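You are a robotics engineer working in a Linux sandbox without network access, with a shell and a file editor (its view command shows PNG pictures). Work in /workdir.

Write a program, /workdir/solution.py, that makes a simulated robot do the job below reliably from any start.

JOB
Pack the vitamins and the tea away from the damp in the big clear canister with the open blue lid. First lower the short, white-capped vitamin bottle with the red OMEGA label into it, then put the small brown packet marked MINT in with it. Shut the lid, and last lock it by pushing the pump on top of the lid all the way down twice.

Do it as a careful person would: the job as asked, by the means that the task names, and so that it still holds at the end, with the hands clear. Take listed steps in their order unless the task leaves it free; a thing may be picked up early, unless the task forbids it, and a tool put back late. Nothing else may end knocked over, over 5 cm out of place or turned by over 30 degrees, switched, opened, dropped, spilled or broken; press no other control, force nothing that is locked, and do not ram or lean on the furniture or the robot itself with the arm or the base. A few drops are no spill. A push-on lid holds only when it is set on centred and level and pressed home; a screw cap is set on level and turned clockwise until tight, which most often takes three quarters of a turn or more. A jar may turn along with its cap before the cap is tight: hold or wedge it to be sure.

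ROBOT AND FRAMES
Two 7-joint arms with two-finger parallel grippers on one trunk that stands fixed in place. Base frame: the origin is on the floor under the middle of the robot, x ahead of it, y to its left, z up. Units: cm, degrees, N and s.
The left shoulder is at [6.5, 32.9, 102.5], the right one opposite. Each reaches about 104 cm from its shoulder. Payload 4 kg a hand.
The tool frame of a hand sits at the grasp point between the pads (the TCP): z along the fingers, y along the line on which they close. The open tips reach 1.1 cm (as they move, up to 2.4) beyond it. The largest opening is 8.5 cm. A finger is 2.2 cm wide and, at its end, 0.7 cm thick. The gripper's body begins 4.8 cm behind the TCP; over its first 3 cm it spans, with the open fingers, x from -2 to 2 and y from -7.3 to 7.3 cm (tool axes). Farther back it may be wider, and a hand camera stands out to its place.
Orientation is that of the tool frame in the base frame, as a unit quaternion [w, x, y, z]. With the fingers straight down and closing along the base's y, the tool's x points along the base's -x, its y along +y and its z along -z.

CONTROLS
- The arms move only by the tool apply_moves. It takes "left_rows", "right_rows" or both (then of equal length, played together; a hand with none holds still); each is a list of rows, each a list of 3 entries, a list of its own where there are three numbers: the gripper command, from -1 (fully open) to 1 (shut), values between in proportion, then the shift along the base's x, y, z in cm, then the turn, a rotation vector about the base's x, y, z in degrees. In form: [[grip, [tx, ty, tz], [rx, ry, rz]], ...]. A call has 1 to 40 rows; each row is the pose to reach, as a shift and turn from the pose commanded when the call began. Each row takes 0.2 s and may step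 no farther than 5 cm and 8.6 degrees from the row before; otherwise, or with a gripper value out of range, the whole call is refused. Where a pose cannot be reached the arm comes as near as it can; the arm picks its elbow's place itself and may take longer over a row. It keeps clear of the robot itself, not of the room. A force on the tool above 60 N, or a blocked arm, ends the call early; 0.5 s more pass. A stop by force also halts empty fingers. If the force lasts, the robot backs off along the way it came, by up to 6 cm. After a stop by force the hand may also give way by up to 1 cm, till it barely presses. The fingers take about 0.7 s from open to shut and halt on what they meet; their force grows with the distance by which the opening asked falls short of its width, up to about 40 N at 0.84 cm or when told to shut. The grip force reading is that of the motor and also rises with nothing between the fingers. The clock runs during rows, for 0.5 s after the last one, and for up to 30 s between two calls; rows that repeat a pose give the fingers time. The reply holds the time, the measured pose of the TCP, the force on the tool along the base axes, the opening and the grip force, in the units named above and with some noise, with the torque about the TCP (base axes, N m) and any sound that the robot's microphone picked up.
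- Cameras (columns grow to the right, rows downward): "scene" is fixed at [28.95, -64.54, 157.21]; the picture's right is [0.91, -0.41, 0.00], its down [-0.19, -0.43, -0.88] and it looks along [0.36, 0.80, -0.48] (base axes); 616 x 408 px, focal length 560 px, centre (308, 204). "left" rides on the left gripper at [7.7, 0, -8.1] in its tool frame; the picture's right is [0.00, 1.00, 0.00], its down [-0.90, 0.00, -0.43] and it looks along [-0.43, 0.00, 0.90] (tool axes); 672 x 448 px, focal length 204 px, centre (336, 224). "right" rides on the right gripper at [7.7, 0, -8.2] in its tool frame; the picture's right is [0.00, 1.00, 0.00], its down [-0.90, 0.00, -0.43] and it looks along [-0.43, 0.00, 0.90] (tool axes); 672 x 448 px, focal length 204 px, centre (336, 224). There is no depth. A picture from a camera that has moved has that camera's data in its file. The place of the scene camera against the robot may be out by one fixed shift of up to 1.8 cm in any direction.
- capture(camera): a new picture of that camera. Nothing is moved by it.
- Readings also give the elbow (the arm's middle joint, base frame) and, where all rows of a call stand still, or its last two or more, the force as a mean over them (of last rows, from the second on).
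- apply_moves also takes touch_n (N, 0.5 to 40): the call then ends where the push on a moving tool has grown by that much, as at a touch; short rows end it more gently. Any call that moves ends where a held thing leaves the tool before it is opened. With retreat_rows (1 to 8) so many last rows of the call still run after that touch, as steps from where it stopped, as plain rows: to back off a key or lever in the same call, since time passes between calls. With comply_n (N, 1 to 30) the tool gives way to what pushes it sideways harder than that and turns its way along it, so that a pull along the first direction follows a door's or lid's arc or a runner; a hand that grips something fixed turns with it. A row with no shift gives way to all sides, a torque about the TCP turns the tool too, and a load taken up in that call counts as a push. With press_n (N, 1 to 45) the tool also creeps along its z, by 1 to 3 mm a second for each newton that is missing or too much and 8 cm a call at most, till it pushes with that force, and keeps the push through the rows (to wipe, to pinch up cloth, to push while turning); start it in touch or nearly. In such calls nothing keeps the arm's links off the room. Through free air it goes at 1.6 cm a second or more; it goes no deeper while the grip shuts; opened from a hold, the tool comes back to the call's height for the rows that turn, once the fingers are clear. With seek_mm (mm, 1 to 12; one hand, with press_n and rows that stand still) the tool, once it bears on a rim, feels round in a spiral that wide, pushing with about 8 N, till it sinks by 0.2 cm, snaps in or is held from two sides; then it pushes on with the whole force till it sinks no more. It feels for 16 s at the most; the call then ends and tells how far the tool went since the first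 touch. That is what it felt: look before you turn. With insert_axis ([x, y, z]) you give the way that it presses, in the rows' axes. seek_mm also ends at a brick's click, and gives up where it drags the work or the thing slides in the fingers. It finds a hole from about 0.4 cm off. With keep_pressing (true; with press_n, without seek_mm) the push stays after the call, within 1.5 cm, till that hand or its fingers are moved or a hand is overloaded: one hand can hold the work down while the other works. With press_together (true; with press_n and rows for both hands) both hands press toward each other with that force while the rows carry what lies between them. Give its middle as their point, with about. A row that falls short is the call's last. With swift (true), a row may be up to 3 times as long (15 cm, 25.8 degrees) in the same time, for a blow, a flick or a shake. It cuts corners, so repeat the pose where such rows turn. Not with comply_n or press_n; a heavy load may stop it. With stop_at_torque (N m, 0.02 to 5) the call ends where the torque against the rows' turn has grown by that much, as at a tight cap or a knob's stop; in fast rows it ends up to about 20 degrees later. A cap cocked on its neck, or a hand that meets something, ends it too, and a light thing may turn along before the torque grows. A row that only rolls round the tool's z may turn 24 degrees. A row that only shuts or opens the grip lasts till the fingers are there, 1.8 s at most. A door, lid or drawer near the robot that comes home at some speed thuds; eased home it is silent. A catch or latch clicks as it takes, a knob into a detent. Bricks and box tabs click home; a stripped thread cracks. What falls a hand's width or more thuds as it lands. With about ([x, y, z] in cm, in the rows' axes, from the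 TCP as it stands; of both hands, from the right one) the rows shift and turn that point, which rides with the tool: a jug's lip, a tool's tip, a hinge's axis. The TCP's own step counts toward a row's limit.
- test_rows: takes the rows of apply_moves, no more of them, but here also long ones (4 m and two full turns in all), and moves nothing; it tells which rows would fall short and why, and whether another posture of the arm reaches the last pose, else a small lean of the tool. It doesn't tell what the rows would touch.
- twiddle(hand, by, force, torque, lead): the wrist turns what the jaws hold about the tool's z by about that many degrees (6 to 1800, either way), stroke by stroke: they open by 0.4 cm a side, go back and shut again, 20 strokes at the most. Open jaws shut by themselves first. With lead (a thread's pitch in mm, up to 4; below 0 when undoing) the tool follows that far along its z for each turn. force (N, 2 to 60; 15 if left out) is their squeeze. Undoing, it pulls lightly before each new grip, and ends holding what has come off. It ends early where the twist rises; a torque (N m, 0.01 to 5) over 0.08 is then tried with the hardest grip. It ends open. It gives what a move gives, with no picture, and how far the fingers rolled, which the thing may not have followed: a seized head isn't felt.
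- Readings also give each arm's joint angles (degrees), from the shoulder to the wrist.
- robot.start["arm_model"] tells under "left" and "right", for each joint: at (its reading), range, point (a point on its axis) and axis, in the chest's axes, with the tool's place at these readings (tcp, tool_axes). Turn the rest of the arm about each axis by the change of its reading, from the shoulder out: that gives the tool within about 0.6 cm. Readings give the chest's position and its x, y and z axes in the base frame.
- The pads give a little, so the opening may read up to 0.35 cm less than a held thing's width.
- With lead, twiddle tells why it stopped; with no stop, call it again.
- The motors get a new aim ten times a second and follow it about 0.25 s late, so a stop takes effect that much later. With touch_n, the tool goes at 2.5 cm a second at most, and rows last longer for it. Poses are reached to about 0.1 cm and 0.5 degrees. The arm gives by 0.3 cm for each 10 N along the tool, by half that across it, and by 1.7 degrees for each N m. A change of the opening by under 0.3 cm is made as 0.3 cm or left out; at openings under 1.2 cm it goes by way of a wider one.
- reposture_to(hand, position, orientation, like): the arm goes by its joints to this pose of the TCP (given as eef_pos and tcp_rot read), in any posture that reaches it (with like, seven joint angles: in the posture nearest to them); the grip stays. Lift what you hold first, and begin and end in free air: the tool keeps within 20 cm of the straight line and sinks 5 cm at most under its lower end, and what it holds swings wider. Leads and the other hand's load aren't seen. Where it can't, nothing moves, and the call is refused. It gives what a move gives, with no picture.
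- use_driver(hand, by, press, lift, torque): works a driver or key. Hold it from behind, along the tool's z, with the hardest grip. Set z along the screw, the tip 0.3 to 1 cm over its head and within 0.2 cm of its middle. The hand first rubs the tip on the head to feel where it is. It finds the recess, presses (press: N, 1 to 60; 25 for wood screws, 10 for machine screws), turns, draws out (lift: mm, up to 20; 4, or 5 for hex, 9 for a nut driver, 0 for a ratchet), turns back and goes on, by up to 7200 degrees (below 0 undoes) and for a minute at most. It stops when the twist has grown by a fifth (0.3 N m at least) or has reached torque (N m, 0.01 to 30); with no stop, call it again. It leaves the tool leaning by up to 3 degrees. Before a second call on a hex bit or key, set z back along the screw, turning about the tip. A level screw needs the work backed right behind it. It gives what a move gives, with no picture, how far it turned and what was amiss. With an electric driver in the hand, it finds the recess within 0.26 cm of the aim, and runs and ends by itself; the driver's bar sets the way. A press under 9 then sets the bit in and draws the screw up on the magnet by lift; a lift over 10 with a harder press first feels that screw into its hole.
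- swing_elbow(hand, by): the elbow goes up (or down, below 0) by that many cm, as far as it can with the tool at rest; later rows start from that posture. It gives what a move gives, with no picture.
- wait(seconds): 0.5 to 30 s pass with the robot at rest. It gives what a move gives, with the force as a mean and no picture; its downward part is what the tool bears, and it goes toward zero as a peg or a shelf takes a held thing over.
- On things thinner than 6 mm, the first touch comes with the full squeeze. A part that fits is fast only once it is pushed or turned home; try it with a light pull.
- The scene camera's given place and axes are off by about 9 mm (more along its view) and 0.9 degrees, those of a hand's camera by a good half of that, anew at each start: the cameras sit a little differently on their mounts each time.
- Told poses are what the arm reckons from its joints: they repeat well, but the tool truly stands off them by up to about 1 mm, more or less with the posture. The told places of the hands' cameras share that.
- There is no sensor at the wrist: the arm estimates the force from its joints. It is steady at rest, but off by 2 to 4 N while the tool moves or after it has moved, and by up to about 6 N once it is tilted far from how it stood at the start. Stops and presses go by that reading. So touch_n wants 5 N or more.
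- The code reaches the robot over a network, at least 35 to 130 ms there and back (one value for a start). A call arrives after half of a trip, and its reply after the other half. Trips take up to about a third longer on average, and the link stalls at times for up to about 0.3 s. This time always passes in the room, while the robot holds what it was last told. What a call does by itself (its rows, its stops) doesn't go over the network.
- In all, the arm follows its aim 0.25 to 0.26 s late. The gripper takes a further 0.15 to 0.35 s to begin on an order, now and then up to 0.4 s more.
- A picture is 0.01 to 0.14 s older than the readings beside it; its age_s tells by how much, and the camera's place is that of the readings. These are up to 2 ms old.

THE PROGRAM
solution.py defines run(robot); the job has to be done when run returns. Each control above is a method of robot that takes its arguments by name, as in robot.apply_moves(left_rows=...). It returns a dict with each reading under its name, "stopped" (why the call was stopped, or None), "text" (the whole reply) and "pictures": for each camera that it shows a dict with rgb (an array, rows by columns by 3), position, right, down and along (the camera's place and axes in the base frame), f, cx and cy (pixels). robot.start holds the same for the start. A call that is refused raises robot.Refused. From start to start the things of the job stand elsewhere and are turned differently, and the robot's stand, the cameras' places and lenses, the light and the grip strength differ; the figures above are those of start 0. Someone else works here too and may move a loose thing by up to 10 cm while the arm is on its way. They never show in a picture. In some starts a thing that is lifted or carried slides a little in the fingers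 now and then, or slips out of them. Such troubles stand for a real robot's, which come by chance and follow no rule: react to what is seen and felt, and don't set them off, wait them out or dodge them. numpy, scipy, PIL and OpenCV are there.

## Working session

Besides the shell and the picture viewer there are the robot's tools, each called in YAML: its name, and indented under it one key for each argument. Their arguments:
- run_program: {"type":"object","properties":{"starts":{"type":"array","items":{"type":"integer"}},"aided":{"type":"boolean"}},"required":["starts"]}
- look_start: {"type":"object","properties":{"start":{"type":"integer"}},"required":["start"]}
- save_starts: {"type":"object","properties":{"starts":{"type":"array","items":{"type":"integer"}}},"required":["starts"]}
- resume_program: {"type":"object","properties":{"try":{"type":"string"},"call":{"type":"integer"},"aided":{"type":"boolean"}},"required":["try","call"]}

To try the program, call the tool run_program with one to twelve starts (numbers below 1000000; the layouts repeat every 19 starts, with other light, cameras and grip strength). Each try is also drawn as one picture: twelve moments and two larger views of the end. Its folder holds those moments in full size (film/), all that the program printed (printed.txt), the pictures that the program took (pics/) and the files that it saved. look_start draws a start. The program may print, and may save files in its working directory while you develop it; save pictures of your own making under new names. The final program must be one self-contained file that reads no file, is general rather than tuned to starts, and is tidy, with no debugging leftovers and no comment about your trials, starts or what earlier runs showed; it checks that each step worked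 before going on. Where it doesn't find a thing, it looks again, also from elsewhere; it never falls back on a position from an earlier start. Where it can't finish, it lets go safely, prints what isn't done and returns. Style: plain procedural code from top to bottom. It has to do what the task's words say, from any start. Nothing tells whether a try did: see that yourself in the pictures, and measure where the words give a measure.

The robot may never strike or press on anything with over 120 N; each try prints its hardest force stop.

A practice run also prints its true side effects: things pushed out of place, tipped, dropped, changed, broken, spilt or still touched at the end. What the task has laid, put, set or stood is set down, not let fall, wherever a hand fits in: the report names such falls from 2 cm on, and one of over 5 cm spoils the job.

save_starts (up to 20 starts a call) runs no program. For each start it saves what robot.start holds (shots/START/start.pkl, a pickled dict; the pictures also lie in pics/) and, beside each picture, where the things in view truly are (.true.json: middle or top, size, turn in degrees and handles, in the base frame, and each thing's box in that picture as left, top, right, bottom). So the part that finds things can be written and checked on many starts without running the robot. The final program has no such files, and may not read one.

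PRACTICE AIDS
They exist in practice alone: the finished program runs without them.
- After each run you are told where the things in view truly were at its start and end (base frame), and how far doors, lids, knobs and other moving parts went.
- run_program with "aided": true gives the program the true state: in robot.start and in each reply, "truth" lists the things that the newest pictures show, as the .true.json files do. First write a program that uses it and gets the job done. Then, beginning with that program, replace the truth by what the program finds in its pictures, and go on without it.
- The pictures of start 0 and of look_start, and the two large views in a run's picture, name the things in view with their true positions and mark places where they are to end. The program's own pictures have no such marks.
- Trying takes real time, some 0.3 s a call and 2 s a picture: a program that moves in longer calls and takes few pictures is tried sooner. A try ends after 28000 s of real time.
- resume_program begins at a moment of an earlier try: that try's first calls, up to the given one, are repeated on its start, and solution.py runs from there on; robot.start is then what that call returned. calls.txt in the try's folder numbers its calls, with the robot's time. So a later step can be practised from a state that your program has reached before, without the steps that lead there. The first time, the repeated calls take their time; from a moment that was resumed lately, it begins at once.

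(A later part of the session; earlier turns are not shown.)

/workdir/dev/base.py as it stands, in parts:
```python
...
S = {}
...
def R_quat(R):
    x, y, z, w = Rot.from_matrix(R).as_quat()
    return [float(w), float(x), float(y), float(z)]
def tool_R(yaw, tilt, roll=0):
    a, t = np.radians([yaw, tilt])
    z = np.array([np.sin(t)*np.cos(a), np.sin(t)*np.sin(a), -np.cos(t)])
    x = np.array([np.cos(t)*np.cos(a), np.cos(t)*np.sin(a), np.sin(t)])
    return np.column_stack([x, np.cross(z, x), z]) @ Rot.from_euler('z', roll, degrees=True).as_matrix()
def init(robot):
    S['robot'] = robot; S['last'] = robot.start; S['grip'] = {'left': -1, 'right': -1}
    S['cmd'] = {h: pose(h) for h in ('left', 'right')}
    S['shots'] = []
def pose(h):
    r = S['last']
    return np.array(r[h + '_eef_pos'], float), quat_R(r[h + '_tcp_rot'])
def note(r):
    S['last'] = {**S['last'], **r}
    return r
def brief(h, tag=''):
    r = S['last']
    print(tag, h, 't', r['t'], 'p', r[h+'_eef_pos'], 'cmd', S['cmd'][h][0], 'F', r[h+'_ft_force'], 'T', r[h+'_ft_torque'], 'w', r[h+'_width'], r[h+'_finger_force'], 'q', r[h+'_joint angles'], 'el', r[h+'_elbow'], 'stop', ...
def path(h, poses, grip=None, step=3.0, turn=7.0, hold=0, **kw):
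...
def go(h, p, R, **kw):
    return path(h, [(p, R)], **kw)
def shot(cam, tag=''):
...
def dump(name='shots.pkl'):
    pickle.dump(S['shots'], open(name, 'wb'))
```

save_starts:
  starts: [19,20,21,22,23,24,25,26,27,28,29,30,31,32,33,34,35,36,37]

```text
shots/19: start.pkl, pics/000_scene.true.json, pics/000_right.true.json, pics/000_left.true.json
shots/20: start.pkl, pics/000_scene.true.json, pics/000_right.true.json, pics/000_left.true.json
shots/21: start.pkl, pics/000_scene.true.json, pics/000_right.true.json, pics/000_left.true.json
shots/22: start.pkl, pics/000_scene.true.json, pics/000_right.true.json, pics/000_left.true.json
shots/23: start.pkl, pics/000_scene.true.json, pics/000_right.true.json, pics/000_left.true.json
shots/24: start.pkl, pics/000_scene.true.json, pics/000_right.true.json, pics/000_left.true.json
shots/25: start.pkl, pics/000_scene.true.json, pics/000_right.true.json, pics/000_left.true.json
shots/26: start.pkl, pics/000_scene.true.json, pics/000_right.true.json, pics/000_left.true.json
shots/27: start.pkl, pics/000_scene.true.json, pics/000_right.true.json, pics/000_left.true.json
shots/28: start.pkl, pics/000_scene.true.json, pics/000_right.true.json, pics/000_left.true.json
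shots/29: start.pkl, pics/000_scene.true.json, pics/000_right.true.json, pics/000_left.true.json
shots/30: start.pkl, pics/000_scene.true.json, pics/000_right.true.json, pics/000_left.true.json
shots/31: start.pkl, pics/000_scene.true.json, pics/000_right.true.json, pics/000_left.true.json
shots/32: start.pkl, pics/000_scene.true.json, pics/000_right.true.json, pics/000_left.true.json
shots/33: start.pkl, pics/000_scene.true.json, pics/000_right.true.json, pics/000_left.true.json
shots/34: start.pkl, pics/000_scene.true.json, pics/000_right.true.json, pics/000_left.true.json
shots/35: start.pkl, pics/000_scene.true.json, pics/000_right.true.json, pics/000_left.true.json
shots/36: start.pkl, pics/000_scene.true.json, pics/000_right.true.json, pics/000_left.true.json
shots/37: start.pkl, pics/000_scene.true.json, pics/000_right.true.json, pics/000_left.true.json
```

```bash
cd /workdir; python3 -c "
import pickle,json
for s in range(19,38):
    d=pickle.load(open(f'shots/{s}/start.pkl','rb'))
    th=json.load(open(f'shots/{s}/pics/000_scene.true.json'))['things']
    print(s,d['left_joint angles'],d['right_joint angles'],d['pictures']['scene']['position'],[(t.get('centre',t.get('top')),t['yaw']) for t in th[:3]])
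"
python3 -c "
from PIL import Image
import pickle
W=Image.new('RGB',(616*3,408*4))
for i,s in enumerate(range(19,31)):
    W.paste(Image.fromarray(pickle.load(open(f'shots/{s}/start.pkl','rb'))['pictures']['scene']['rgb']),((i%3)*616,(i//3)*408))
W.save(f'v/sc2.png')
"
```

```text
19 [-108.2, -19.2, -78.9, 89.8, -18.8, 93.7, -151.3] [104.6, -28.0, 69.9, 92.8, 26.4, 96.7, 146.2] [ 57.13 -62.45 169.58] [([76.8, 20.9, 96.2], 94.0), ([64.5, -3.0, 91.5], -90.0), ([65.3, 10.1, 92.2], -19.0)]
20 [-108.3, -19.3, -78.8, 89.8, -19.0, 93.7, -151.1] [-107.8, -17.9, -80.1, 89.8, -17.8, 93.3, -152.7] [ 29.38  40.59 181.4 ] [([78.8, 12.2, 96.2], -40.0), ([64.5, -8.0, 91.5], -90.0), ([63.4, 5.0, 92.2], -106.0)]
21 [106.0, -29.7, 68.9, 92.9, 27.8, 97.8, 144.1] [-107.8, -17.9, -80.0, 89.9, -17.7, 93.2, -152.7] [ 37.21 -51.07 175.27] [([73.8, 17.2, 96.2], -40.0), ([59.5, -3.0, 91.5], -90.0), ([59.4, 10.2, 92.2], -9.0)]
22 [106.0, -29.7, 68.9, 92.8, 27.7, 97.7, 144.1] [-107.8, -17.9, -80.1, 89.9, -17.7, 93.1, -152.7] [ 34.43  49.82 175.44] [([73.8, 17.2, 96.2], -40.0), ([59.5, -3.0, 91.5], -90.0), ([61.1, 10.0, 92.2], -103.0)]
23 [-109.1, -20.6, -77.6, 89.9, -20.2, 94.5, -149.3] [104.5, -28.0, 69.9, 92.9, 26.4, 96.7, 146.2] [ 88.1  -48.51 161.21] [([68.8, 12.2, 96.2], -40.0), ([54.5, -8.0, 91.5], -90.0), ([48.3, 7.2, 92.2], 29.0)]
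24 [104.2, -27.7, 70.0, 92.8, 26.1, 96.5, 146.7] [104.3, -27.6, 70.1, 92.9, 26.2, 96.4, 146.7] [ 45.74 -60.02 170.18] [([78.8, 17.2, 96.2], -40.0), ([64.5, -3.0, 91.5], -90.0), ([58.4, 14.2, 92.2], 173.0)]
25 [-108.4, -19.7, -78.3, 89.8, -19.4, 94.0, -150.6] [80.8, -7.5, 74.3, 93.0, 7.0, 89.0, 173.1] [ 88.41 -59.89 155.53] [([71.5, 17.0, 96.2], -29.0), ([59.5, -8.0, 91.5], -90.0), ([56.0, 6.0, 92.2], -90.0)]
26 [-108.4, -19.7, -78.3, 89.8, -19.3, 94.0, -150.5] [80.7, -7.3, 74.2, 92.9, 7.1, 89.2, 173.2] [ 50.62 -51.57 177.17] [([73.8, 12.2, 96.2], -40.0), ([59.5, -8.0, 91.5], -90.0), ([58.2, 4.6, 92.2], -38.0)]
27 [-109.7, -21.9, -76.4, 89.9, -21.4, 95.1, -147.7] [-108.3, -18.8, -79.3, 89.8, -18.5, 93.6, -151.7] [ 52.16 -52.27 176.69] [([73.8, 12.2, 96.2], -40.0), ([59.5, -8.0, 91.5], -90.0), ([60.2, 5.1, 92.2], 157.0)]
28 [-70.1, 25.7, -102.0, 89.8, 25.2, 95.3, 149.3] [104.6, -28.0, 69.9, 92.8, 26.4, 96.7, 146.2] [ 71.93 -56.74 167.93] [([73.8, 17.2, 96.2], -40.0), ([59.5, -3.0, 91.5], -90.0), ([52.9, 12.3, 92.2], 89.0)]
29 [-109.1, -20.7, -77.6, 89.8, -20.2, 94.5, -149.3] [104.5, -28.1, 69.9, 92.9, 26.4, 96.7, 146.3] [ 42.45 -56.74 170.73] [([71.6, 9.9, 96.2], 91.0), ([59.5, -13.0, 91.5], -90.0), ([55.0, 2.4, 92.2], 95.0)]
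30 [-108.5, -19.7, -78.4, 89.8, -19.4, 93.9, -150.5] [80.7, -7.4, 74.2, 92.9, 7.1, 89.1, 173.2] [ 42.66 -60.57 166.08] [([71.1, 16.2, 96.2], 179.0), ([59.5, -8.0, 91.5], -90.0), ([53.4, 11.3, 92.2], -165.0)]
31 [-108.2, -19.3, -78.8, 89.7, -18.9, 93.8, -151.2] [-107.8, -18.2, -79.9, 89.8, -17.8, 93.4, -152.6] [ 56.86 -56.5  169.01] [([58.8, 3.6, 96.2], 4.0), ([54.5, -8.0, 91.5], -90.0), ([51.0, 6.0, 92.2], -90.0)]
32 [106.0, -29.6, 68.9, 92.8, 27.7, 97.7, 144.1] [-107.8, -17.9, -80.0, 89.9, -17.8, 93.2, -152.8] [ 39.87 -65.59 160.84] [([70.5, 10.6, 96.2], -94.0), ([64.5, -3.0, 91.5], -90.0), ([57.7, 10.7, 92.2], -104.0)]
33 [-108.3, -19.2, -78.8, 89.8, -19.0, 93.8, -151.1] [-107.8, -17.9, -80.0, 89.9, -17.7, 93.2, -152.7] [ 55.76 -56.86 172.1 ] [([71.8, 15.6, 96.2], 123.0), ([59.5, -8.0, 91.5], -90.0), ([58.7, 4.5, 92.2], -74.0)]
34 [-108.5, -19.7, -78.4, 89.9, -19.4, 94.0, -150.5] [80.7, -7.4, 74.2, 92.9, 7.1, 89.1, 173.2] [ 54.09 -86.25 188.11] [([68.8, 12.2, 96.2], -40.0), ([54.5, -8.0, 91.5], -90.0), ([48.5, 6.4, 92.2], 117.0)]
35 [113.2, -37.8, 63.3, 92.8, 34.3, 103.8, 133.5] [104.6, -28.0, 69.9, 92.9, 26.4, 96.7, 146.2] [ 36.73 -53.75 171.22] [([68.8, 12.2, 96.2], -40.0), ([54.5, -8.0, 91.5], -90.0), ([60.0, 4.7, 92.2], -50.0)]
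36 [-108.4, -19.8, -78.3, 89.9, -19.4, 93.9, -150.6] [80.7, -7.4, 74.2, 93.0, 7.1, 89.1, 173.1] [ 40.38 -59.   170.55] [([78.8, 7.2, 96.2], -40.0), ([64.5, -13.0, 91.5], -90.0), ([62.8, 0.0, 92.2], 173.0)]
37 [103.6, -27.0, 70.5, 92.8, 25.5, 96.1, 147.6] [80.7, -7.4, 74.2, 92.9, 7.1, 89.1, 173.3] [ 22.42  88.3  183.52] [([70.9, 4.8, 96.2], -19.0), ([64.5, -8.0, 91.5], -90.0), ([59.1, 10.7, 92.2], -120.0)]
```

View /workdir/v/sc2.png

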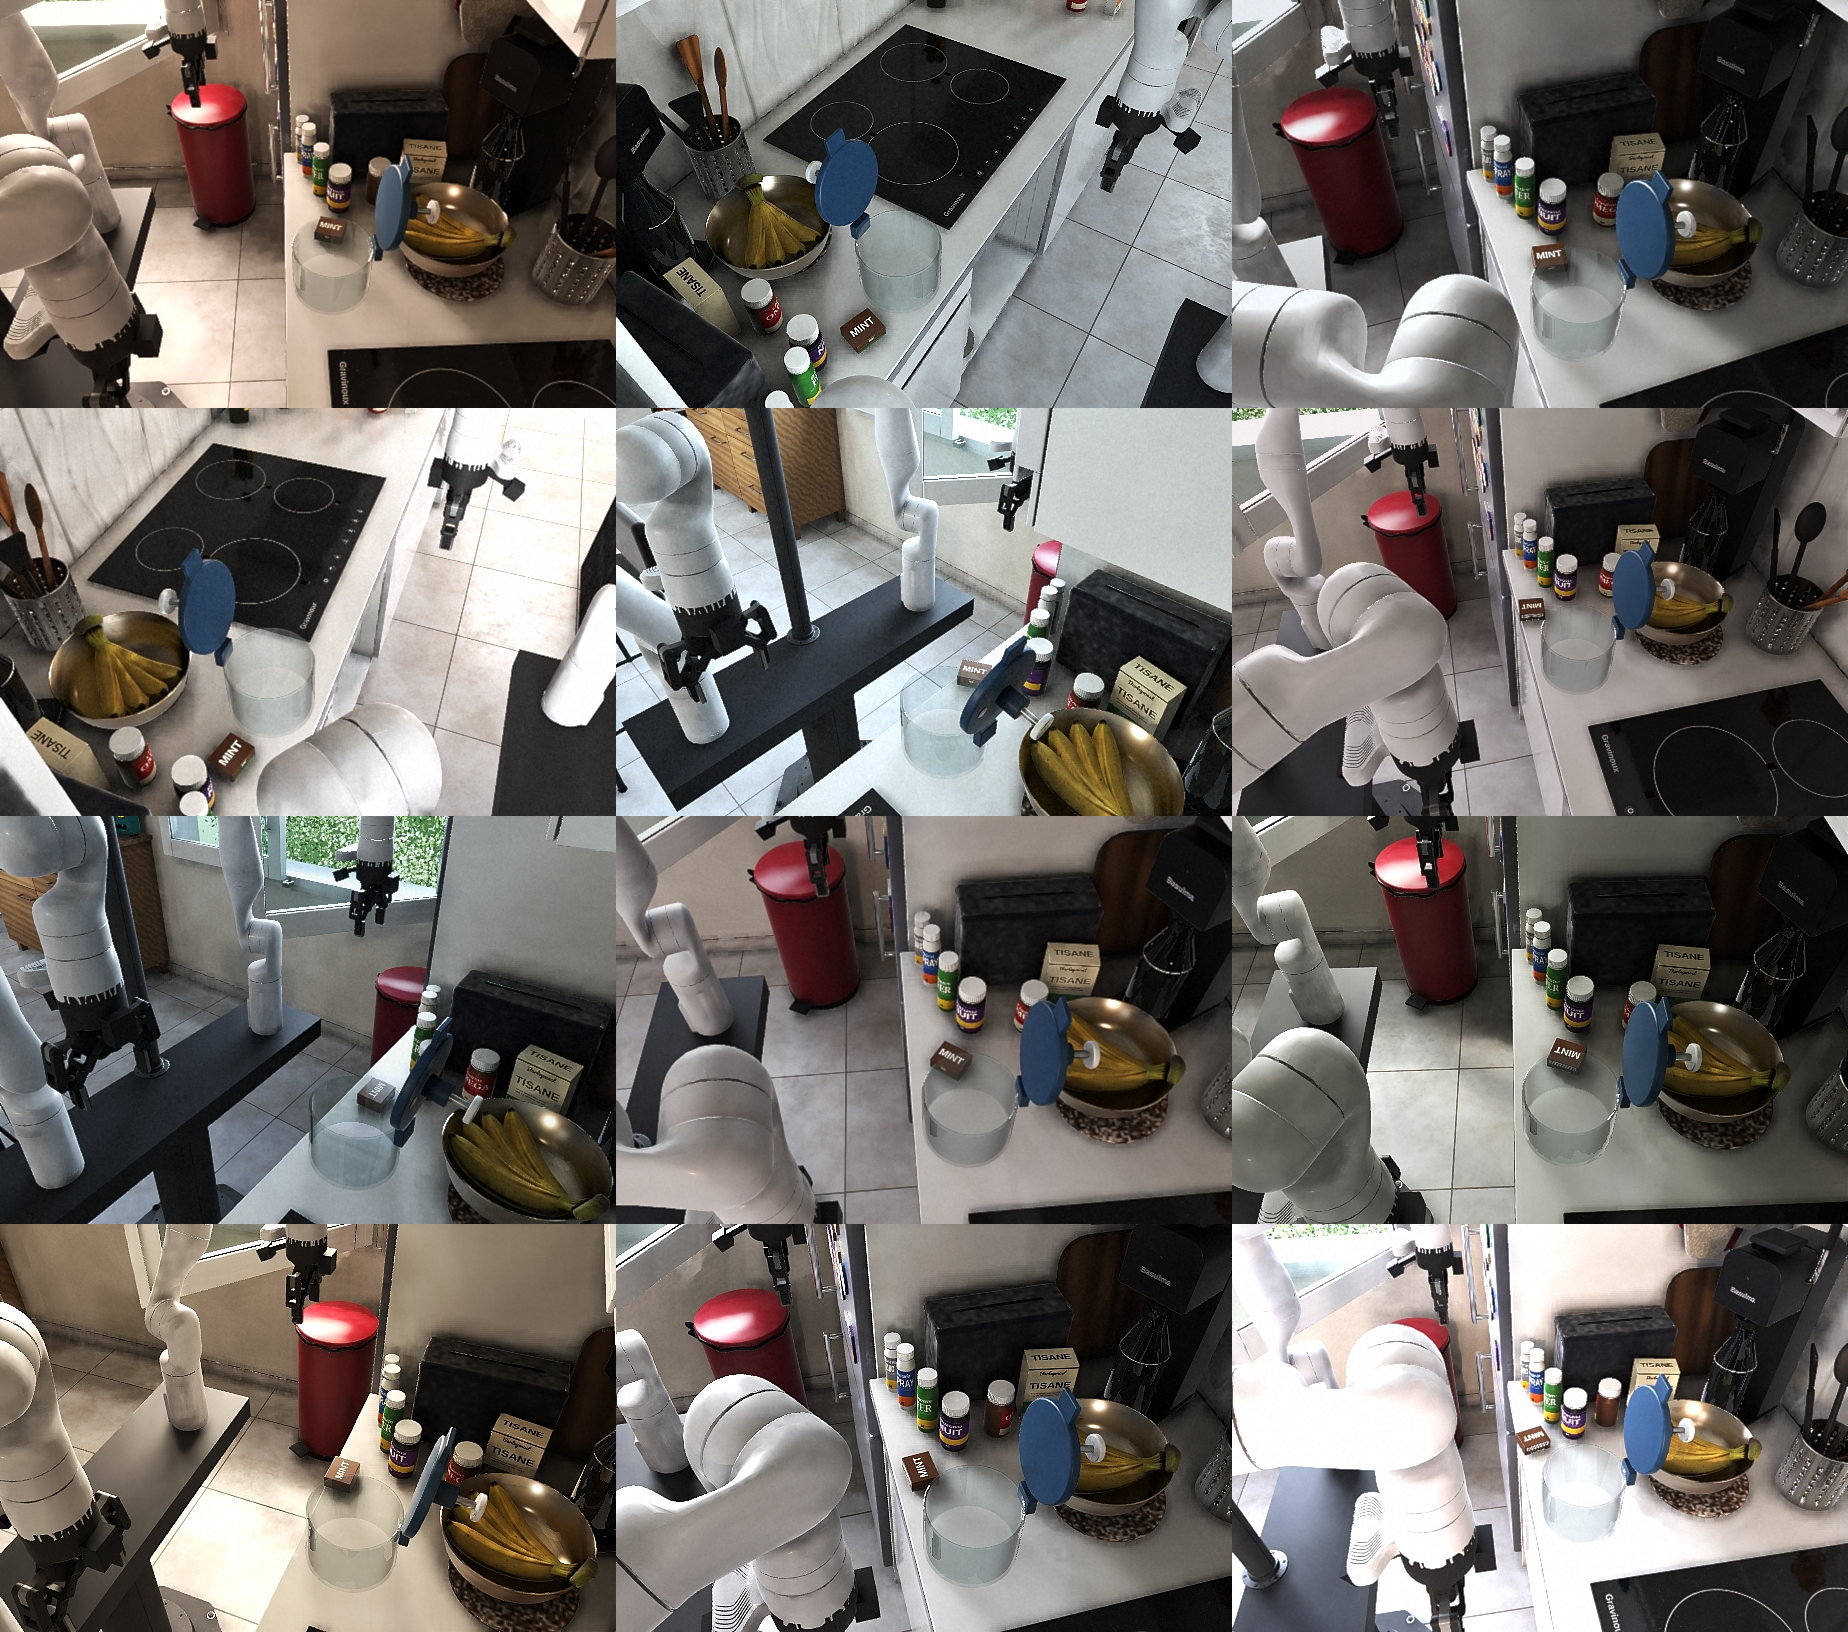

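```bash
cd /workdir; cat > dev/kin.py <<'E'
import numpy as np, pickle
from scipy.spatial.transform import Rotation as Rot
def fk(m, q, chest):
    R = np.eye(3); t = np.zeros(3); pts = []; axs = []
    for a, p, ax, qi in zip(m['at'], m['point'], m['axis'], q):
        p = np.array(p); ax = np.array(ax)/np.linalg.norm(ax)
        pts.append(R@p + t + chest); axs.append(R@ax)
        Ri = Rot.from_rotvec(ax*np.radians(qi-a)).as_matrix()
        t = t + R@(p - Ri@p); R = R@Ri
    return R@np.array(m['tcp']) + t + chest, R@np.array(m['tool_axes']).T, np.array(pts), np.array(axs)
if __name__ == '__main__':
    np.set_printoptions(precision=2, suppress=True)
    for s in (0,1,9):
        d = pickle.load(open(f'shots/{s}/start.pkl', 'rb'))
        for h in ('left','right'):
            for q in ([0]*7,[0,0,0,90,0,90,0],[20,10,0,90,0,60,0],[0,10,0,90,0,60,30]):
                p,R,pts,axs = fk(d['arm_model'][h], q, np.array(d['chest position']))
                print(s,h,q,p,R[:,0],R[:,2])
                if not any(q) and s==0: print(pts, axs)
E
python3 dev/kin.py
```

```text
0 left [0, 0, 0, 0, 0, 0, 0] [  6.01  32.88 206.94] [-1.  0.  0.] [ 0. -0.  1.]
[[  6.01  33.01  89.64]
 [  6.01  33.55 102.48]
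 [  6.02  34.18 123.52]
 [  6.01  33.55 144.55]
 [  6.01  32.91 165.4 ]
 [  6.01  32.89 175.99]
 [  6.01  32.88 192.74]] [[ 0.  0. -1.]
 [-0.  1.  0.]
 [ 0.  0.  1.]
 [ 0.  1.  0.]
 [ 0. -0.  1.]
 [ 0.  1.  0.]
 [ 0. -0.  1.]]
0 left [0, 0, 0, 90, 0, 90, 0] [ 37.45  32.88 113.61] [ 1.  0. -0.] [-0. -0. -1.]
0 left [20, 10, 0, 90, 0, 60, 0] [ 51.87  16.18 109.37] [ 0.88 -0.32  0.34] [ 0.32 -0.12 -0.94]
0 left [0, 10, 0, 90, 0, 60, 30] [ 54.86  32.88 109.37] [ 0.81 -0.5   0.3 ] [ 0.34 -0.   -0.94]
0 right [0, 0, 0, 0, 0, 0, 0] [  5.99 -32.86 206.94] [-1. -0. -0.] [-0.  0.  1.]
[[  6.01 -32.99  89.64]
 [  6.01 -33.52 102.48]
 [  6.01 -34.16 123.52]
 [  6.01 -33.53 144.55]
 [  6.01 -32.88 165.4 ]
 [  6.01 -32.87 175.99]
 [  6.   -32.86 192.73]] [[ 0.  0.  1.]
 [ 0.  1.  0.]
 [ 0.  0. -1.]
 [ 0.  1.  0.]
 [-0.  0. -1.]
 [-0.  1. -0.]
 [ 0. -0. -1.]]
0 right [0, 0, 0, 90, 0, 90, 0] [ 37.46 -32.86 113.6 ] [ 1. -0.  0.] [ 0.  0. -1.]
0 right [20, 10, 0, 90, 0, 60, 0] [ 51.88 -16.16 109.38] [0.88 0.32 0.34] [ 0.32  0.12 -0.94]
0 right [0, 10, 0, 90, 0, 60, 30] [ 54.88 -32.86 109.38] [0.81 0.5  0.3 ] [ 0.34  0.   -0.94]
1 left [0, 0, 0, 0, 0, 0, 0] [  6.    32.87 206.96] [-1.  0. -0.] [-0. -0.  1.]
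1 left [0, 0, 0, 90, 0, 90, 0] [ 37.43  32.87 113.62] [ 1. -0.  0.] [ 0.  0. -1.]
1 left [20, 10, 0, 90, 0, 60, 0] [ 51.85  16.17 109.39] [ 0.88 -0.32  0.34] [ 0.32 -0.12 -0.94]
1 left [0, 10, 0, 90, 0, 60, 30] [ 54.85  32.87 109.39] [ 0.81 -0.5   0.3 ] [ 0.34 -0.   -0.94]
1 right [0, 0, 0, 0, 0, 0, 0] [  6.01 -32.85 206.95] [-1.  0.  0.] [ 0. -0.  1.]
1 right [0, 0, 0, 90, 0, 90, 0] [ 37.44 -32.85 113.62] [ 1. -0. -0.] [-0.  0. -1.]
1 right [20, 10, 0, 90, 0, 60, 0] [ 51.86 -16.15 109.39] [0.88 0.32 0.34] [ 0.32  0.12 -0.94]
1 right [0, 10, 0, 90, 0, 60, 30] [ 54.85 -32.85 109.39] [0.81 0.5  0.3 ] [ 0.34  0.   -0.94]
9 left [0, 0, 0, 0, 0, 0, 0] [  6.01  32.86 206.94] [-1. -0. -0.] [-0. -0.  1.]
9 left [0, 0, 0, 90, 0, 90, 0] [ 37.46  32.86 113.6 ] [ 1. -0.  0.] [ 0. -0. -1.]
9 left [20, 10, 0, 90, 0, 60, 0] [ 51.88  16.16 109.37] [ 0.88 -0.32  0.34] [ 0.32 -0.12 -0.94]
9 left [0, 10, 0, 90, 0, 60, 30] [ 54.87  32.86 109.37] [ 0.81 -0.5   0.3 ] [ 0.34 -0.   -0.94]
9 right [0, 0, 0, 0, 0, 0, 0] [  6.   -32.87 206.93] [-1. -0.  0.] [0. 0. 1.]
9 right [0, 0, 0, 90, 0, 90, 0] [ 37.45 -32.87 113.6 ] [ 1.  0. -0.] [-0. -0. -1.]
9 right [20, 10, 0, 90, 0, 60, 0] [ 51.87 -16.16 109.37] [0.88 0.32 0.34] [ 0.32  0.12 -0.94]
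9 right [0, 10, 0, 90, 0, 60, 30] [ 54.86 -32.86 109.37] [0.81 0.5  0.3 ] [ 0.34  0.   -0.94]
```

```bash
cd /workdir; cat >> dev/base.py <<'E'
def repost(h, p, R, like):
    r = note(S['robot'].reposture_to(hand=h, position=list(map(float,p)), orientation=R_quat(R), like=like))
    S['cmd'][h] = pose(h)
    return r
def home():
    for h, s in (('left', 1), ('right', -1)):
        go(h, (30, 30*s, 118), pose(h)[1])
        r = repost(h, (30, 30*s, 118), tool_R(0, 0), [0, -8, 0, 90, 0, 98, 0]); brief(h, 'home')
        print([l for l in r['text'].split('\n') if not l.startswith(('left_', 'right_', 'chest', 't:'))])
E
cat > dev/e1.py <<'E'
def run(robot):
    init(robot)
    home()
    P = (30, 18, 120)
    r = path('left', [(P, tool_R(0, 0, 0))]); brief('left')
    r = path('right', [((37, -25, 120), tool_R(45, 30, 0)), ((30, -10, 120), tool_R(90, 60, 0)), ((30, 5, 118), tool_R(90, 115, 0))]); brief('right')
    shot('right', 'side open')
    go('left', P, tool_R(-90, 0, 0)); brief('left')
    shot('right', 'front open')
    for g in (-0.4, -0.2, 0.4, 1):
        go('left', P, tool_R(-90, 0, 0), grip=g, hold=5); brief('left')
        shot('right', 'front %g' % g)
        shot('left', 'own %g' % g)
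    go('left', P, tool_R(0, 0, 0)); brief('left')
    shot('right', 'side shut')
    go('left', P, tool_R(90, 0, 0), grip=-0.2); brief('left')
    shot('right', 'back')
    shot('scene')
    dump()
E
cat dev/base.py dev/e1.py > solution.py
```

```text
(no output)
```

run_program:
  starts: [4]
  aided: true

```text
start 4: the program ran to its end; ended at 47 s after 26 calls; force stops 0; side effects: none; picture: runs/005_start4/film.png
truly, at the start (base frame, cm): vitamin bottle middle [68.8, 12.2, 96.2], turned -40.0 degrees; vacuum canister top [54.5, -8.0, 91.5], turned -90.0 degrees; mint packet middle [48.3, 7.2, 92.2], turned 29.0 degrees; vacuum canister lid middle [64.5, -8.0, 111.5], turned to 100.0 degrees (shut 0.0, open 100.0); vacuum canister pump middle [71.6, -8.0, 110.0], slid to -0.0 (shut 0.0, open 2.5); fridge magnet middle [44.1, 50.5, 105.0], turned -90.0 degrees; vitamin bottle middle [50.2, 30.5, 97.5], turned -40.0 degrees; throat spray bottle middle [51.5, 25.0, 98.2], turned -40.0 degrees; fridge magnet middle [44.1, 56.1, 115.4], turned -90.0 degrees; vitamin bottle middle [54.0, 18.5, 97.7], turned -40.0 degrees; fridge magnet middle [44.1, 58.6, 105.0], turned -90.0 degrees; hob power key middle [55.1, -39.8, 91.6], slid to -0.0 (shut 0.0, open 0.2); fridge magnet middle [44.1, 48.8, 89.0], turned -90.0 degrees; hob minus key middle [55.1, -43.8, 91.6], slid to -0.0 (shut 0.0, open 0.2); fridge magnet middle [44.1, 60.4, 97.0], turned -90.0 degrees; fridge magnet middle [44.1, 55.8, 89.9], turned -90.0 degrees
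truly, at the end (base frame, cm): vitamin bottle middle [68.8, 12.2, 96.2], turned -40.0 degrees; vacuum canister top [54.5, -8.0, 91.5], turned -90.0 degrees; mint packet middle [48.3, 7.2, 92.2], turned 29.0 degrees; vacuum canister lid middle [64.5, -8.0, 111.5], turned to 100.0 degrees (shut 0.0, open 100.0); vacuum canister pump middle [71.6, -8.0, 110.0], slid to -0.0 (shut 0.0, open 2.5); throat spray bottle middle [51.5, 25.0, 98.2], turned -40.0 degrees; vitamin bottle middle [54.0, 18.5, 97.7], turned -40.0 degrees; vitamin bottle middle [50.2, 30.5, 97.5], turned -40.0 degrees; vitamin bottle middle [57.8, 13.5, 96.5], turned -40.0 degrees; vacuum canister middle [55.3, -8.0, 96.9], turned -90.0 degrees; fridge magnet middle [44.1, 53.0, 120.6], turned -90.0 degrees; fridge magnet middle [44.1, 50.5, 105.0], turned -90.0 degrees; fridge magnet middle [44.1, 56.1, 115.4], turned -90.0 degrees; fridge magnet middle [44.1, 59.9, 121.2], turned -90.0 degrees
truly, parts that move: vacuum canister lid turns from 0 (shut) to 100 (open) degrees: 100 at the start, 100 to 100 on the way, 100 at the end; vacuum canister pump slides from 0 (shut) to 25 (open) mm: -0 at the start, -0 to -0 on the way, -0 at the end; hob power key slides from 0 (shut) to 2 (open) mm: -0 at the start, -0 to -0 on the way, -0 at the end; hob minus key slides from 0 (shut) to 2 (open) mm: -0 at the start, -0 to -0 on the way, -0 at the end; hob two zone key slides from 0 (shut) to 2 (open) mm: -0 at the start, -0 to -0 on the way, -0 at the end
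home left t 9.3 p [29.95, 30.01, 118.0] cmd [ 29.95  30.01 118.  ] F [-1.0, 0.3, 0.7] T [0.03, -0.15, -0.02] w 8.52 0.0 q [0.7, -9.4, -4.5, 90.3, -0.9, 99.0, -5.5] el [-0.92, 33.6, 144.01] stop None
[]
home right t 18.9 p [30.0, -30.05, 117.98] cmd [ 30.   -30.05 117.98] F [-0.4, 1.2, -0.4] T [-0.2, -0.19, 0.2] w 8.52 0.0 q [1.6, -9.4, -3.9, 90.3, -0.6, 99.0, -5.7] el [-0.9, -33.7, 144.0] stop None
[]
 left t 20.5 p [30.02, 17.9, 119.98] cmd [ 30.  18. 120.] F [-0.3, -1.4, -0.6] T [0.3, 0.02, -0.15] w 8.52 0.1 q [10.0, -2.7, -20.5, 80.7, -0.7, 102.1, -30.3] el [3.89, 34.0, 144.5] stop None
 right t 26.3 p [30.14, 5.04, 118.17] cmd [ 30.   5. 118.] F [-3.6, -1.6, 2.3] T [-0.74, 0.15, -0.77] w 8.52 0.1 q [27.7, 35.7, 7.4, 141.6, -113.7, 117.5, 175.0] el [28.09, -22.0, 136.59] stop None
 left t 29.7 p [30.03, 17.97, 119.99] cmd [ 30.  18. 120.] F [-0.7, -0.4, -0.4] T [0.14, -0.09, -0.17] w 8.52 0.0 q [13.7, -3.1, -16.8, 81.1, -0.6, 101.7, 59.9] el [3.81, 34.09, 144.5] stop None
 left t 32.0 p [30.02, 17.97, 120.0] cmd [ 30.  18. 120.] F [-0.7, -0.5, -0.5] T [0.16, -0.08, -0.16] w 5.93 0.1 q [13.7, -3.1, -16.8, 81.1, -0.6, 101.7, 59.8] el [3.81, 34.09, 144.5] stop None
 left t 34.6 p [30.03, 17.97, 120.0] cmd [ 30.  18. 120.] F [-0.6, -0.4, -0.6] T [0.15, -0.06, -0.16] w 5.11 0.0 q [13.7, -3.1, -16.8, 81.1, -0.6, 101.7, 59.8] el [3.81, 34.09, 144.5] stop None
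 left t 37.3 p [30.02, 17.97, 120.0] cmd [ 30.  18. 120.] F [-0.6, -0.3, -0.5] T [0.13, -0.04, -0.14] w 2.52 0.2 q [13.7, -3.1, -16.8, 81.1, -0.6, 101.7, 59.8] el [3.81, 34.09, 144.5] stop None
 left t 40.0 p [30.03, 17.97, 120.0] cmd [ 30.  18. 120.] F [-0.7, -0.3, -0.6] T [0.14, -0.07, -0.17] w 0.0 17.1 q [13.7, -3.1, -16.8, 81.1, -0.6, 101.7, 59.8] el [3.81, 34.09, 144.5] stop None
 left t 43.6 p [30.06, 18.01, 120.0] cmd [ 30.  18. 120.] F [0.0, -1.3, 0.0] T [0.24, -0.08, -0.11] w 0.0 17.3 q [10.3, -2.7, -19.7, 80.7, -0.9, 102.1, -30.0] el [3.9, 34.01, 144.5] stop None
 left t 47.0 p [30.04, 18.01, 119.99] cmd [ 30.  18. 120.] F [-0.1, 0.2, -1.0] T [-0.05, -0.01, -0.1] w 5.16 0.1 q [6.7, -3.0, -22.5, 80.9, -1.5, 101.8, -119.5] el [3.69, 33.91, 144.5] stop None
```

```bash
cd /workdir; cat > dev/vis.py <<'E'
import numpy as np, cv2, pickle
def proj(pic, P):
    d = np.asarray(P, float) - pic['position']
    z = d @ pic['along']
    return np.stack([pic['cx'] + pic['f']*(d@pic['right'])/z, pic['cy'] + pic['f']*(d@pic['down'])/z], -1)
def ortho(pic, O, U, V, ur, vr, s=40, gamma=0.6, grid=1):
    u = np.arange(ur[0], ur[1], 1/s); v = np.arange(vr[0], vr[1], 1/s)
    uu, vv = np.meshgrid(u, v)
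    px = proj(pic, np.array(O) + uu[..., None]*np.array(U) + vv[..., None]*np.array(V)).astype(np.float32) - 0.5
    im = cv2.remap(pic['rgb'], px[..., 0], px[..., 1], cv2.INTER_CUBIC)
    im = (255*(im/255.)**gamma).astype(np.uint8)
    if grid:
        ov = im.copy()
        for a in range(int(ur[0]), int(ur[1])+1, grid):
            x = int((a-ur[0])*s); cv2.line(ov, (x, 0), (x, im.shape[0]), (255, 0, 0) if a % 5 == 0 else (0, 200, 255), 1)
            cv2.putText(im, str(a), (x+2, 12), 0, 0.4, (255, 255, 0), 1); cv2.putText(ov, str(a), (x+2, 12), 0, 0.4, (255, 255, 0), 1)
        for a in range(int(vr[0]), int(vr[1])+1, grid):
            y = int((a-vr[0])*s); cv2.line(ov, (0, y), (im.shape[1], y), (255, 0, 0) if a % 5 == 0 else (0, 200, 255), 1)
            cv2.putText(im, str(a), (2, y-2), 0, 0.4, (255, 255, 0), 1); cv2.putText(ov, str(a), (2, y-2), 0, 0.4, (255, 255, 0), 1)
        im = cv2.addWeighted(im, 0.65, ov, 0.35, 0)
    return im
def save(name, im): cv2.imwrite('/workdir/v/'+name+'.png', np.ascontiguousarray(im[..., ::-1]))
def tile(ims, n):
    h = max(i.shape[0] for i in ims); w = max(i.shape[1] for i in ims)
    out = np.zeros((h*((len(ims)+n-1)//n), w*n, 3), np.uint8)
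    for k, i in enumerate(ims):
        if i.ndim == 2: i = np.dstack([i]*3)
        out[(k//n)*h:(k//n)*h+i.shape[0], (k % n)*w:(k % n)*w+i.shape[1]] = i
    return out
E
cat > /tmp/a.py <<'E'
import sys; sys.path.insert(0,'/workdir/dev')
from vis import *
sh=pickle.load(open('/workdir/runs/005_start4/shots.pkl','rb'))
save('a',tile([s['rgb'] for s in sh],3))
ims=[]
for s in sh:
    if s['cam']=='right':
        p,R=s['poses']['left']
        print(s['tag'], R.T@(s['position']-p), s['widths'])
        U=R[:,0] if 'side' in s['tag'] else R[:,1]
        ims.append(ortho(s,p,U,R[:,2],(-11,12),(-22,4),s=30))
save('b',tile([ims[0],ims[6],ims[1],ims[3]],2))
save('c',tile([ims[2],ims[4],ims[5],ims[7]],2))
E
python3 /tmp/a.py
```

```text
side open [ 0.26110956 23.63226783 -1.76497565] {'left': 8.52, 'right': 8.52}
front open [23.62304637 -0.35025465 -1.75544913] {'left': 8.52, 'right': 8.52}
front -0.4 [23.62347409 -0.32665663 -1.74544192] {'left': 5.93, 'right': 8.52}
front -0.2 [23.62354468 -0.31665704 -1.74549856] {'left': 5.11, 'right': 8.52}
front 0.4 [23.62347409 -0.32665663 -1.74544192] {'left': 2.52, 'right': 8.52}
front 1 [23.62354468 -0.31665704 -1.74549856] {'left': 0.0, 'right': 8.52}
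side shut [ 0.19775439 23.66247393 -1.77528046] {'left': 0.0, 'right': 8.52}
back [-23.67918364   0.12540818  -1.55641731] {'left': 5.16, 'right': 8.52}
```

View /workdir/v/b.png

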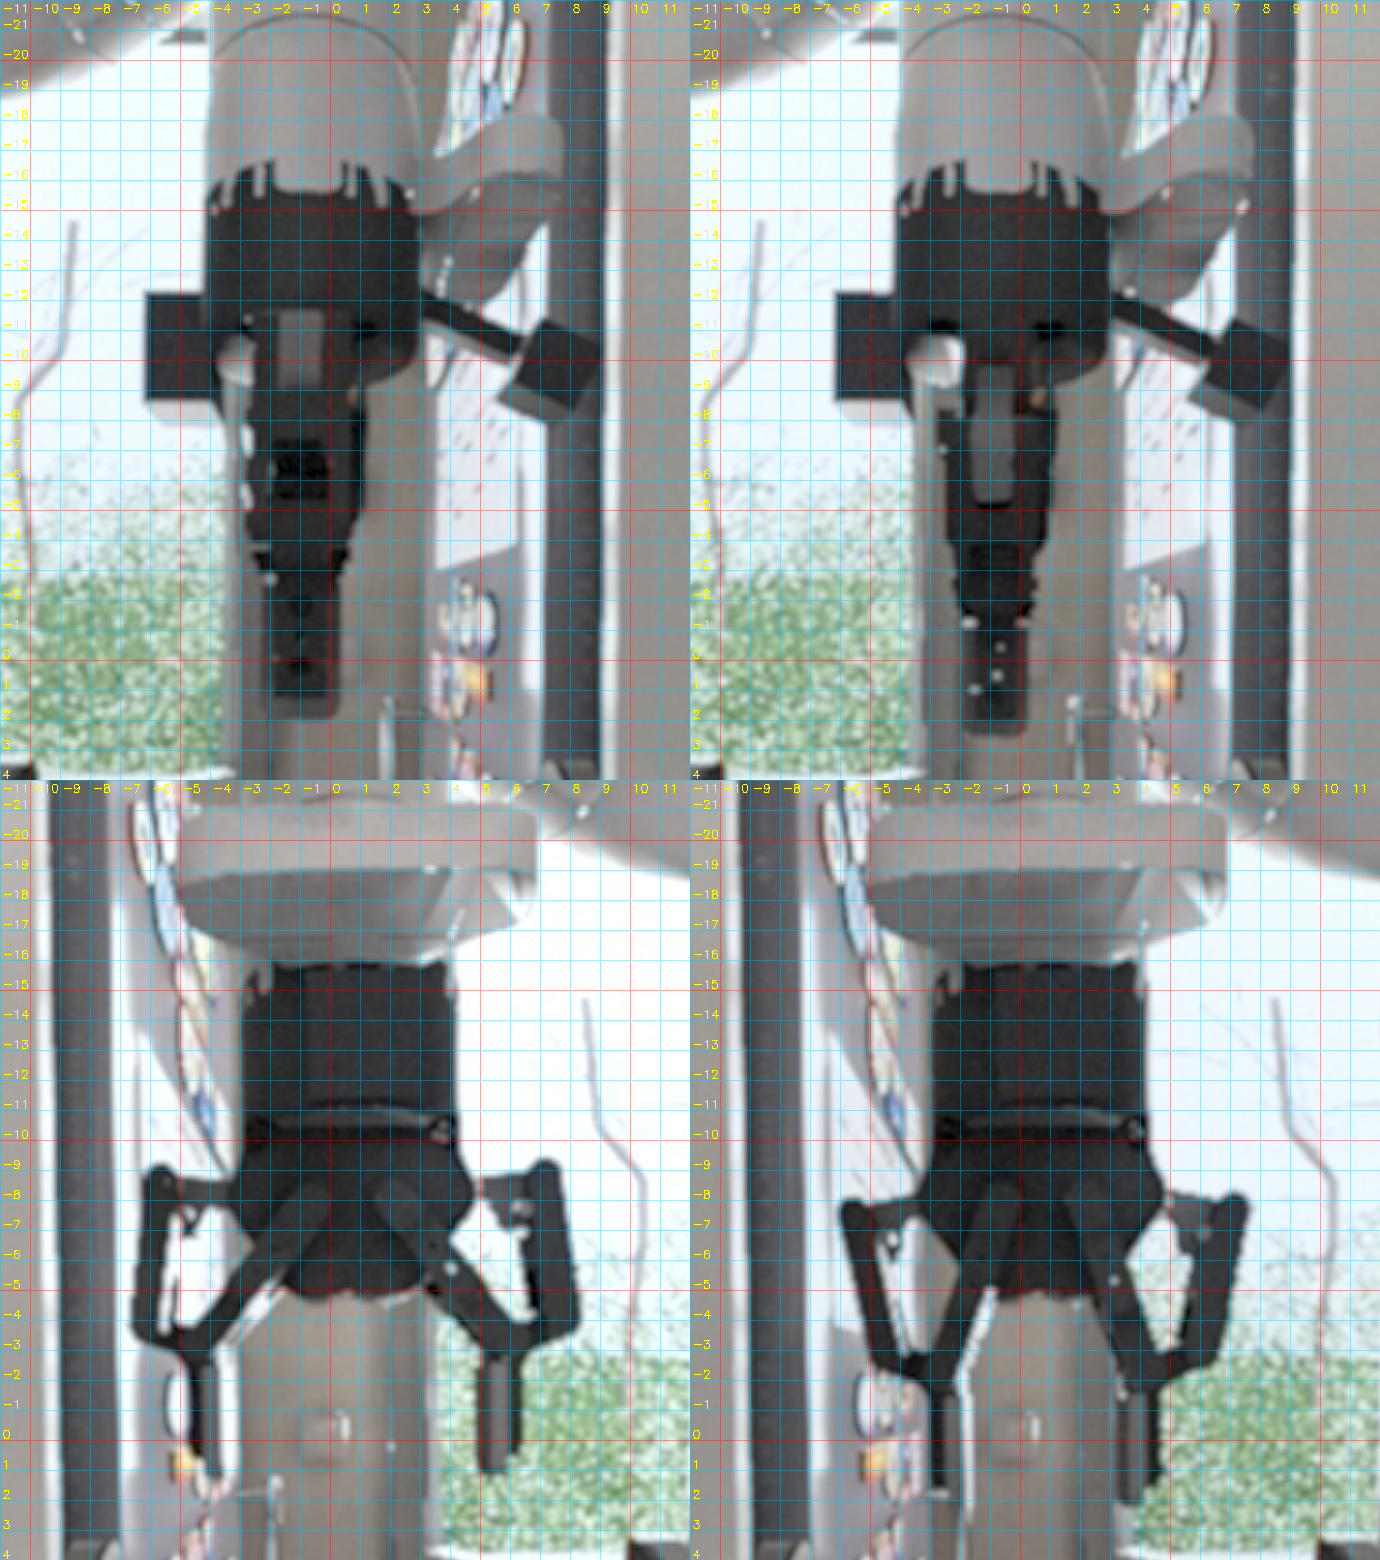

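View /workdir/v/c.png

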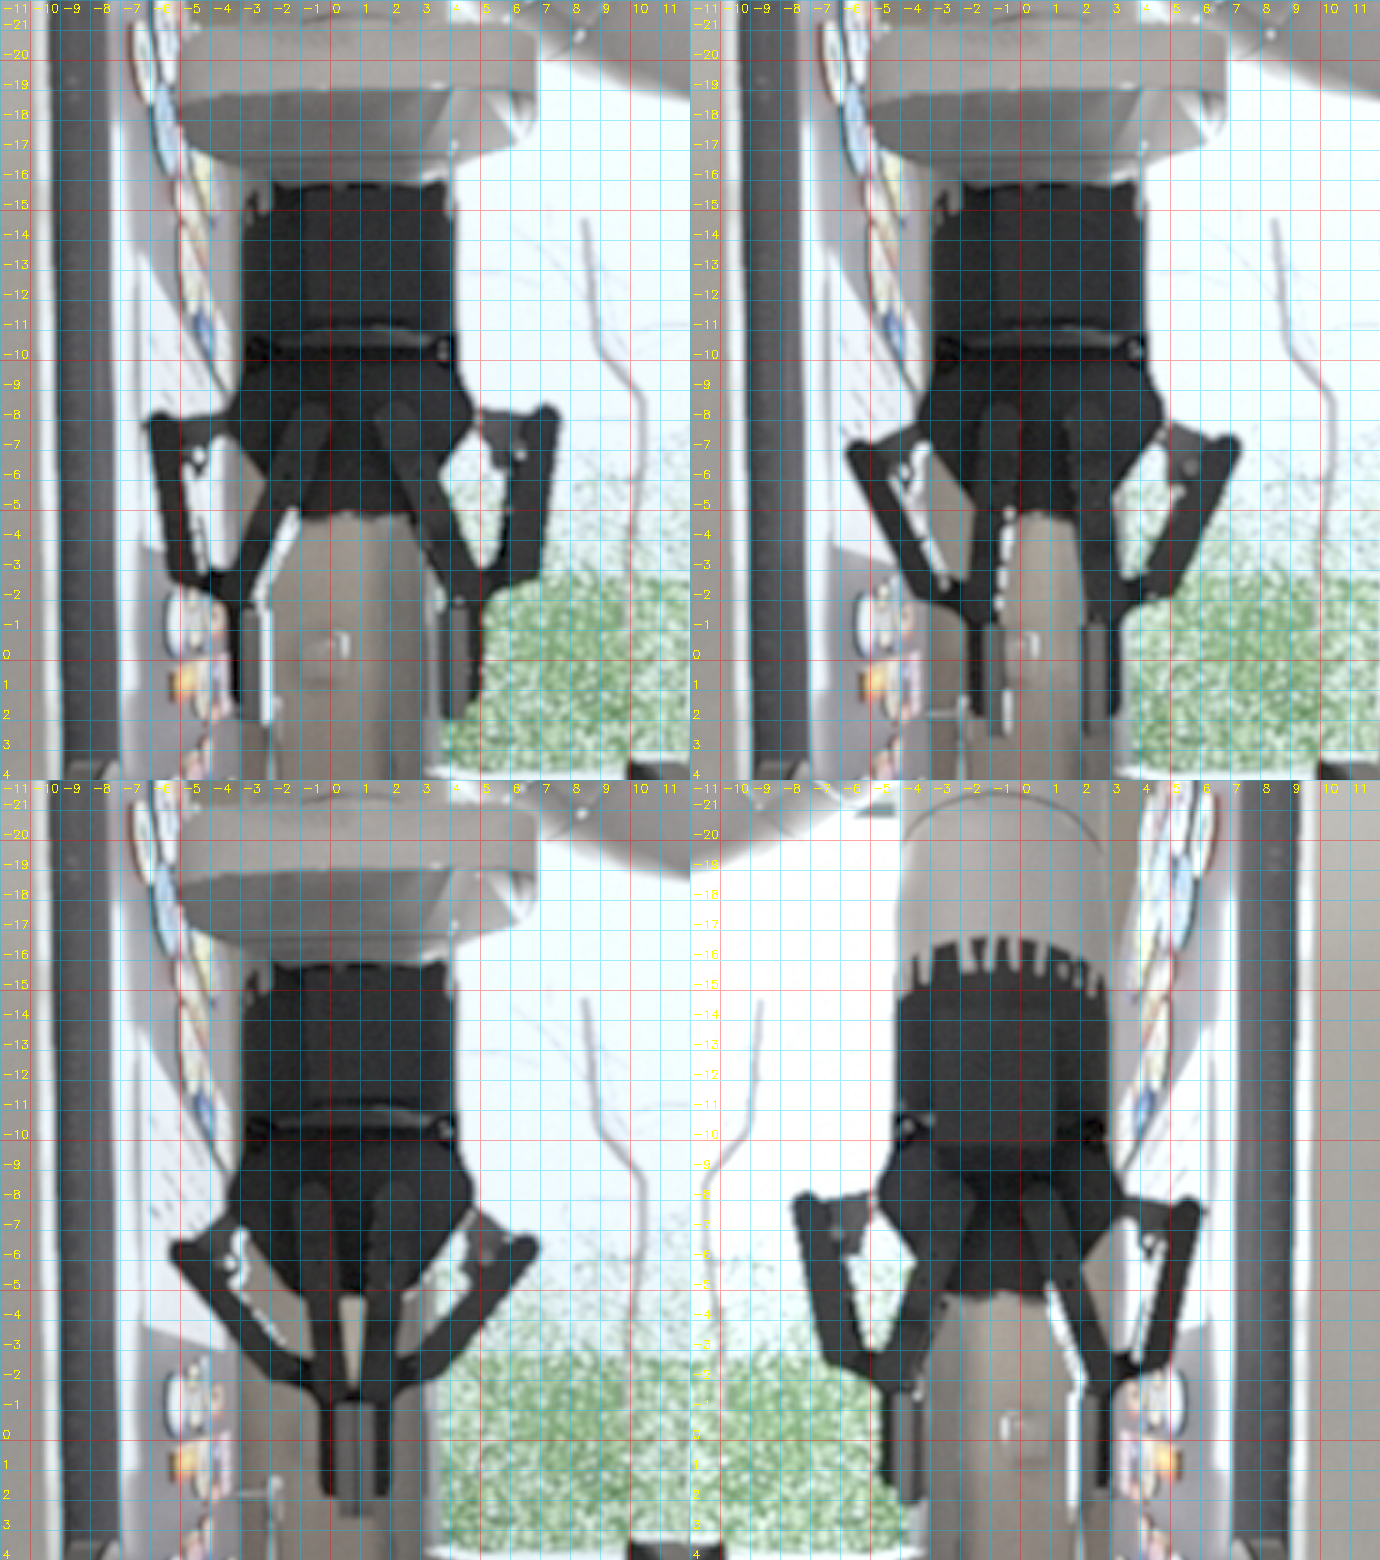

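```bash
cd /workdir; cat >> dev/base.py <<'E'
CAM = np.array([7.7, 0, -8.15])
def look(h, eye, target, yaw=None):
    d = np.array(target, float) - eye
    if yaw is None: yaw = np.degrees(np.arctan2(d[1], d[0]))
    tilt = np.degrees(np.arctan2(np.hypot(d[0], d[1]), -d[2])) + 25.5 - 12
    R = tool_R(yaw, tilt)
    return np.array(eye) - R @ CAM, R
def truth(name, src=None):
    return [t for t in (src or S['robot'].start['truth']) if t['name'] == name]
E
cat > dev/e2.py <<'E'
def run(robot):
    init(robot)
    C = np.array(truth('vacuum canister')[0]['top']); C[2] = 0
    home()
    h = 'right'
    go(h, (35, -8, 120), tool_R(15, 60)); brief(h); shot(h, 'survey')
    for eye, tg in [((-14, -14, 128), (4, 6, 98)), ((-16, 4, 128), (4, 8, 98)), ((-12, 18, 128), (4, 10, 98)), ((-2, 10, 130), (4, 14, 98)), ((-3, -2, 126), (0, 0, 98)), ((2, -18, 126), (5, 4, 100)), ((9, -22, 118), (8, 0, 105))]:
        go(h, *look(h, C + eye, C + tg)); brief(h); p = shot(h, str(eye))
        print([t for t in p['truth'] if t['name'].startswith('vacuum')])
    shot('scene')
    dump()
    go(h, C + (-5, -15, 118), tool_R(90, 10), grip=1)
    go(h, C + (0, -7.3, 107), tool_R(90, 0), hold=3); brief(h)
    go(h, C + (0, -7.3, 102), tool_R(90, 0), touch_n=6, step=0.2); brief(h, 'rim'); print(S['last']['text'])
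    go(h, C + (0, -7.3, 107), tool_R(90, 0))
    for a in (90, 180, 270):
        u = np.array([np.cos(np.radians(a)), np.sin(np.radians(a)), 0])
        R = tool_R(90, 0)
        go(h, C + (0, 0, 107), R)
        go(h, C + (0, 0, 103.5) + 4*u, R, hold=3); brief(h)
        go(h, C + (0, 0, 103.5) + 7.5*u, R, touch_n=6, step=0.2); brief(h, 'wall %d' % a)
        note(robot.wait(seconds=1)); brief(h)
        go(h, C + (0, 0, 103.5) + 3*u, R)
    go(h, C + (0, 0, 110), R)
E
cat dev/base.py dev/e2.py > solution.py
```

```text
(no output)
```

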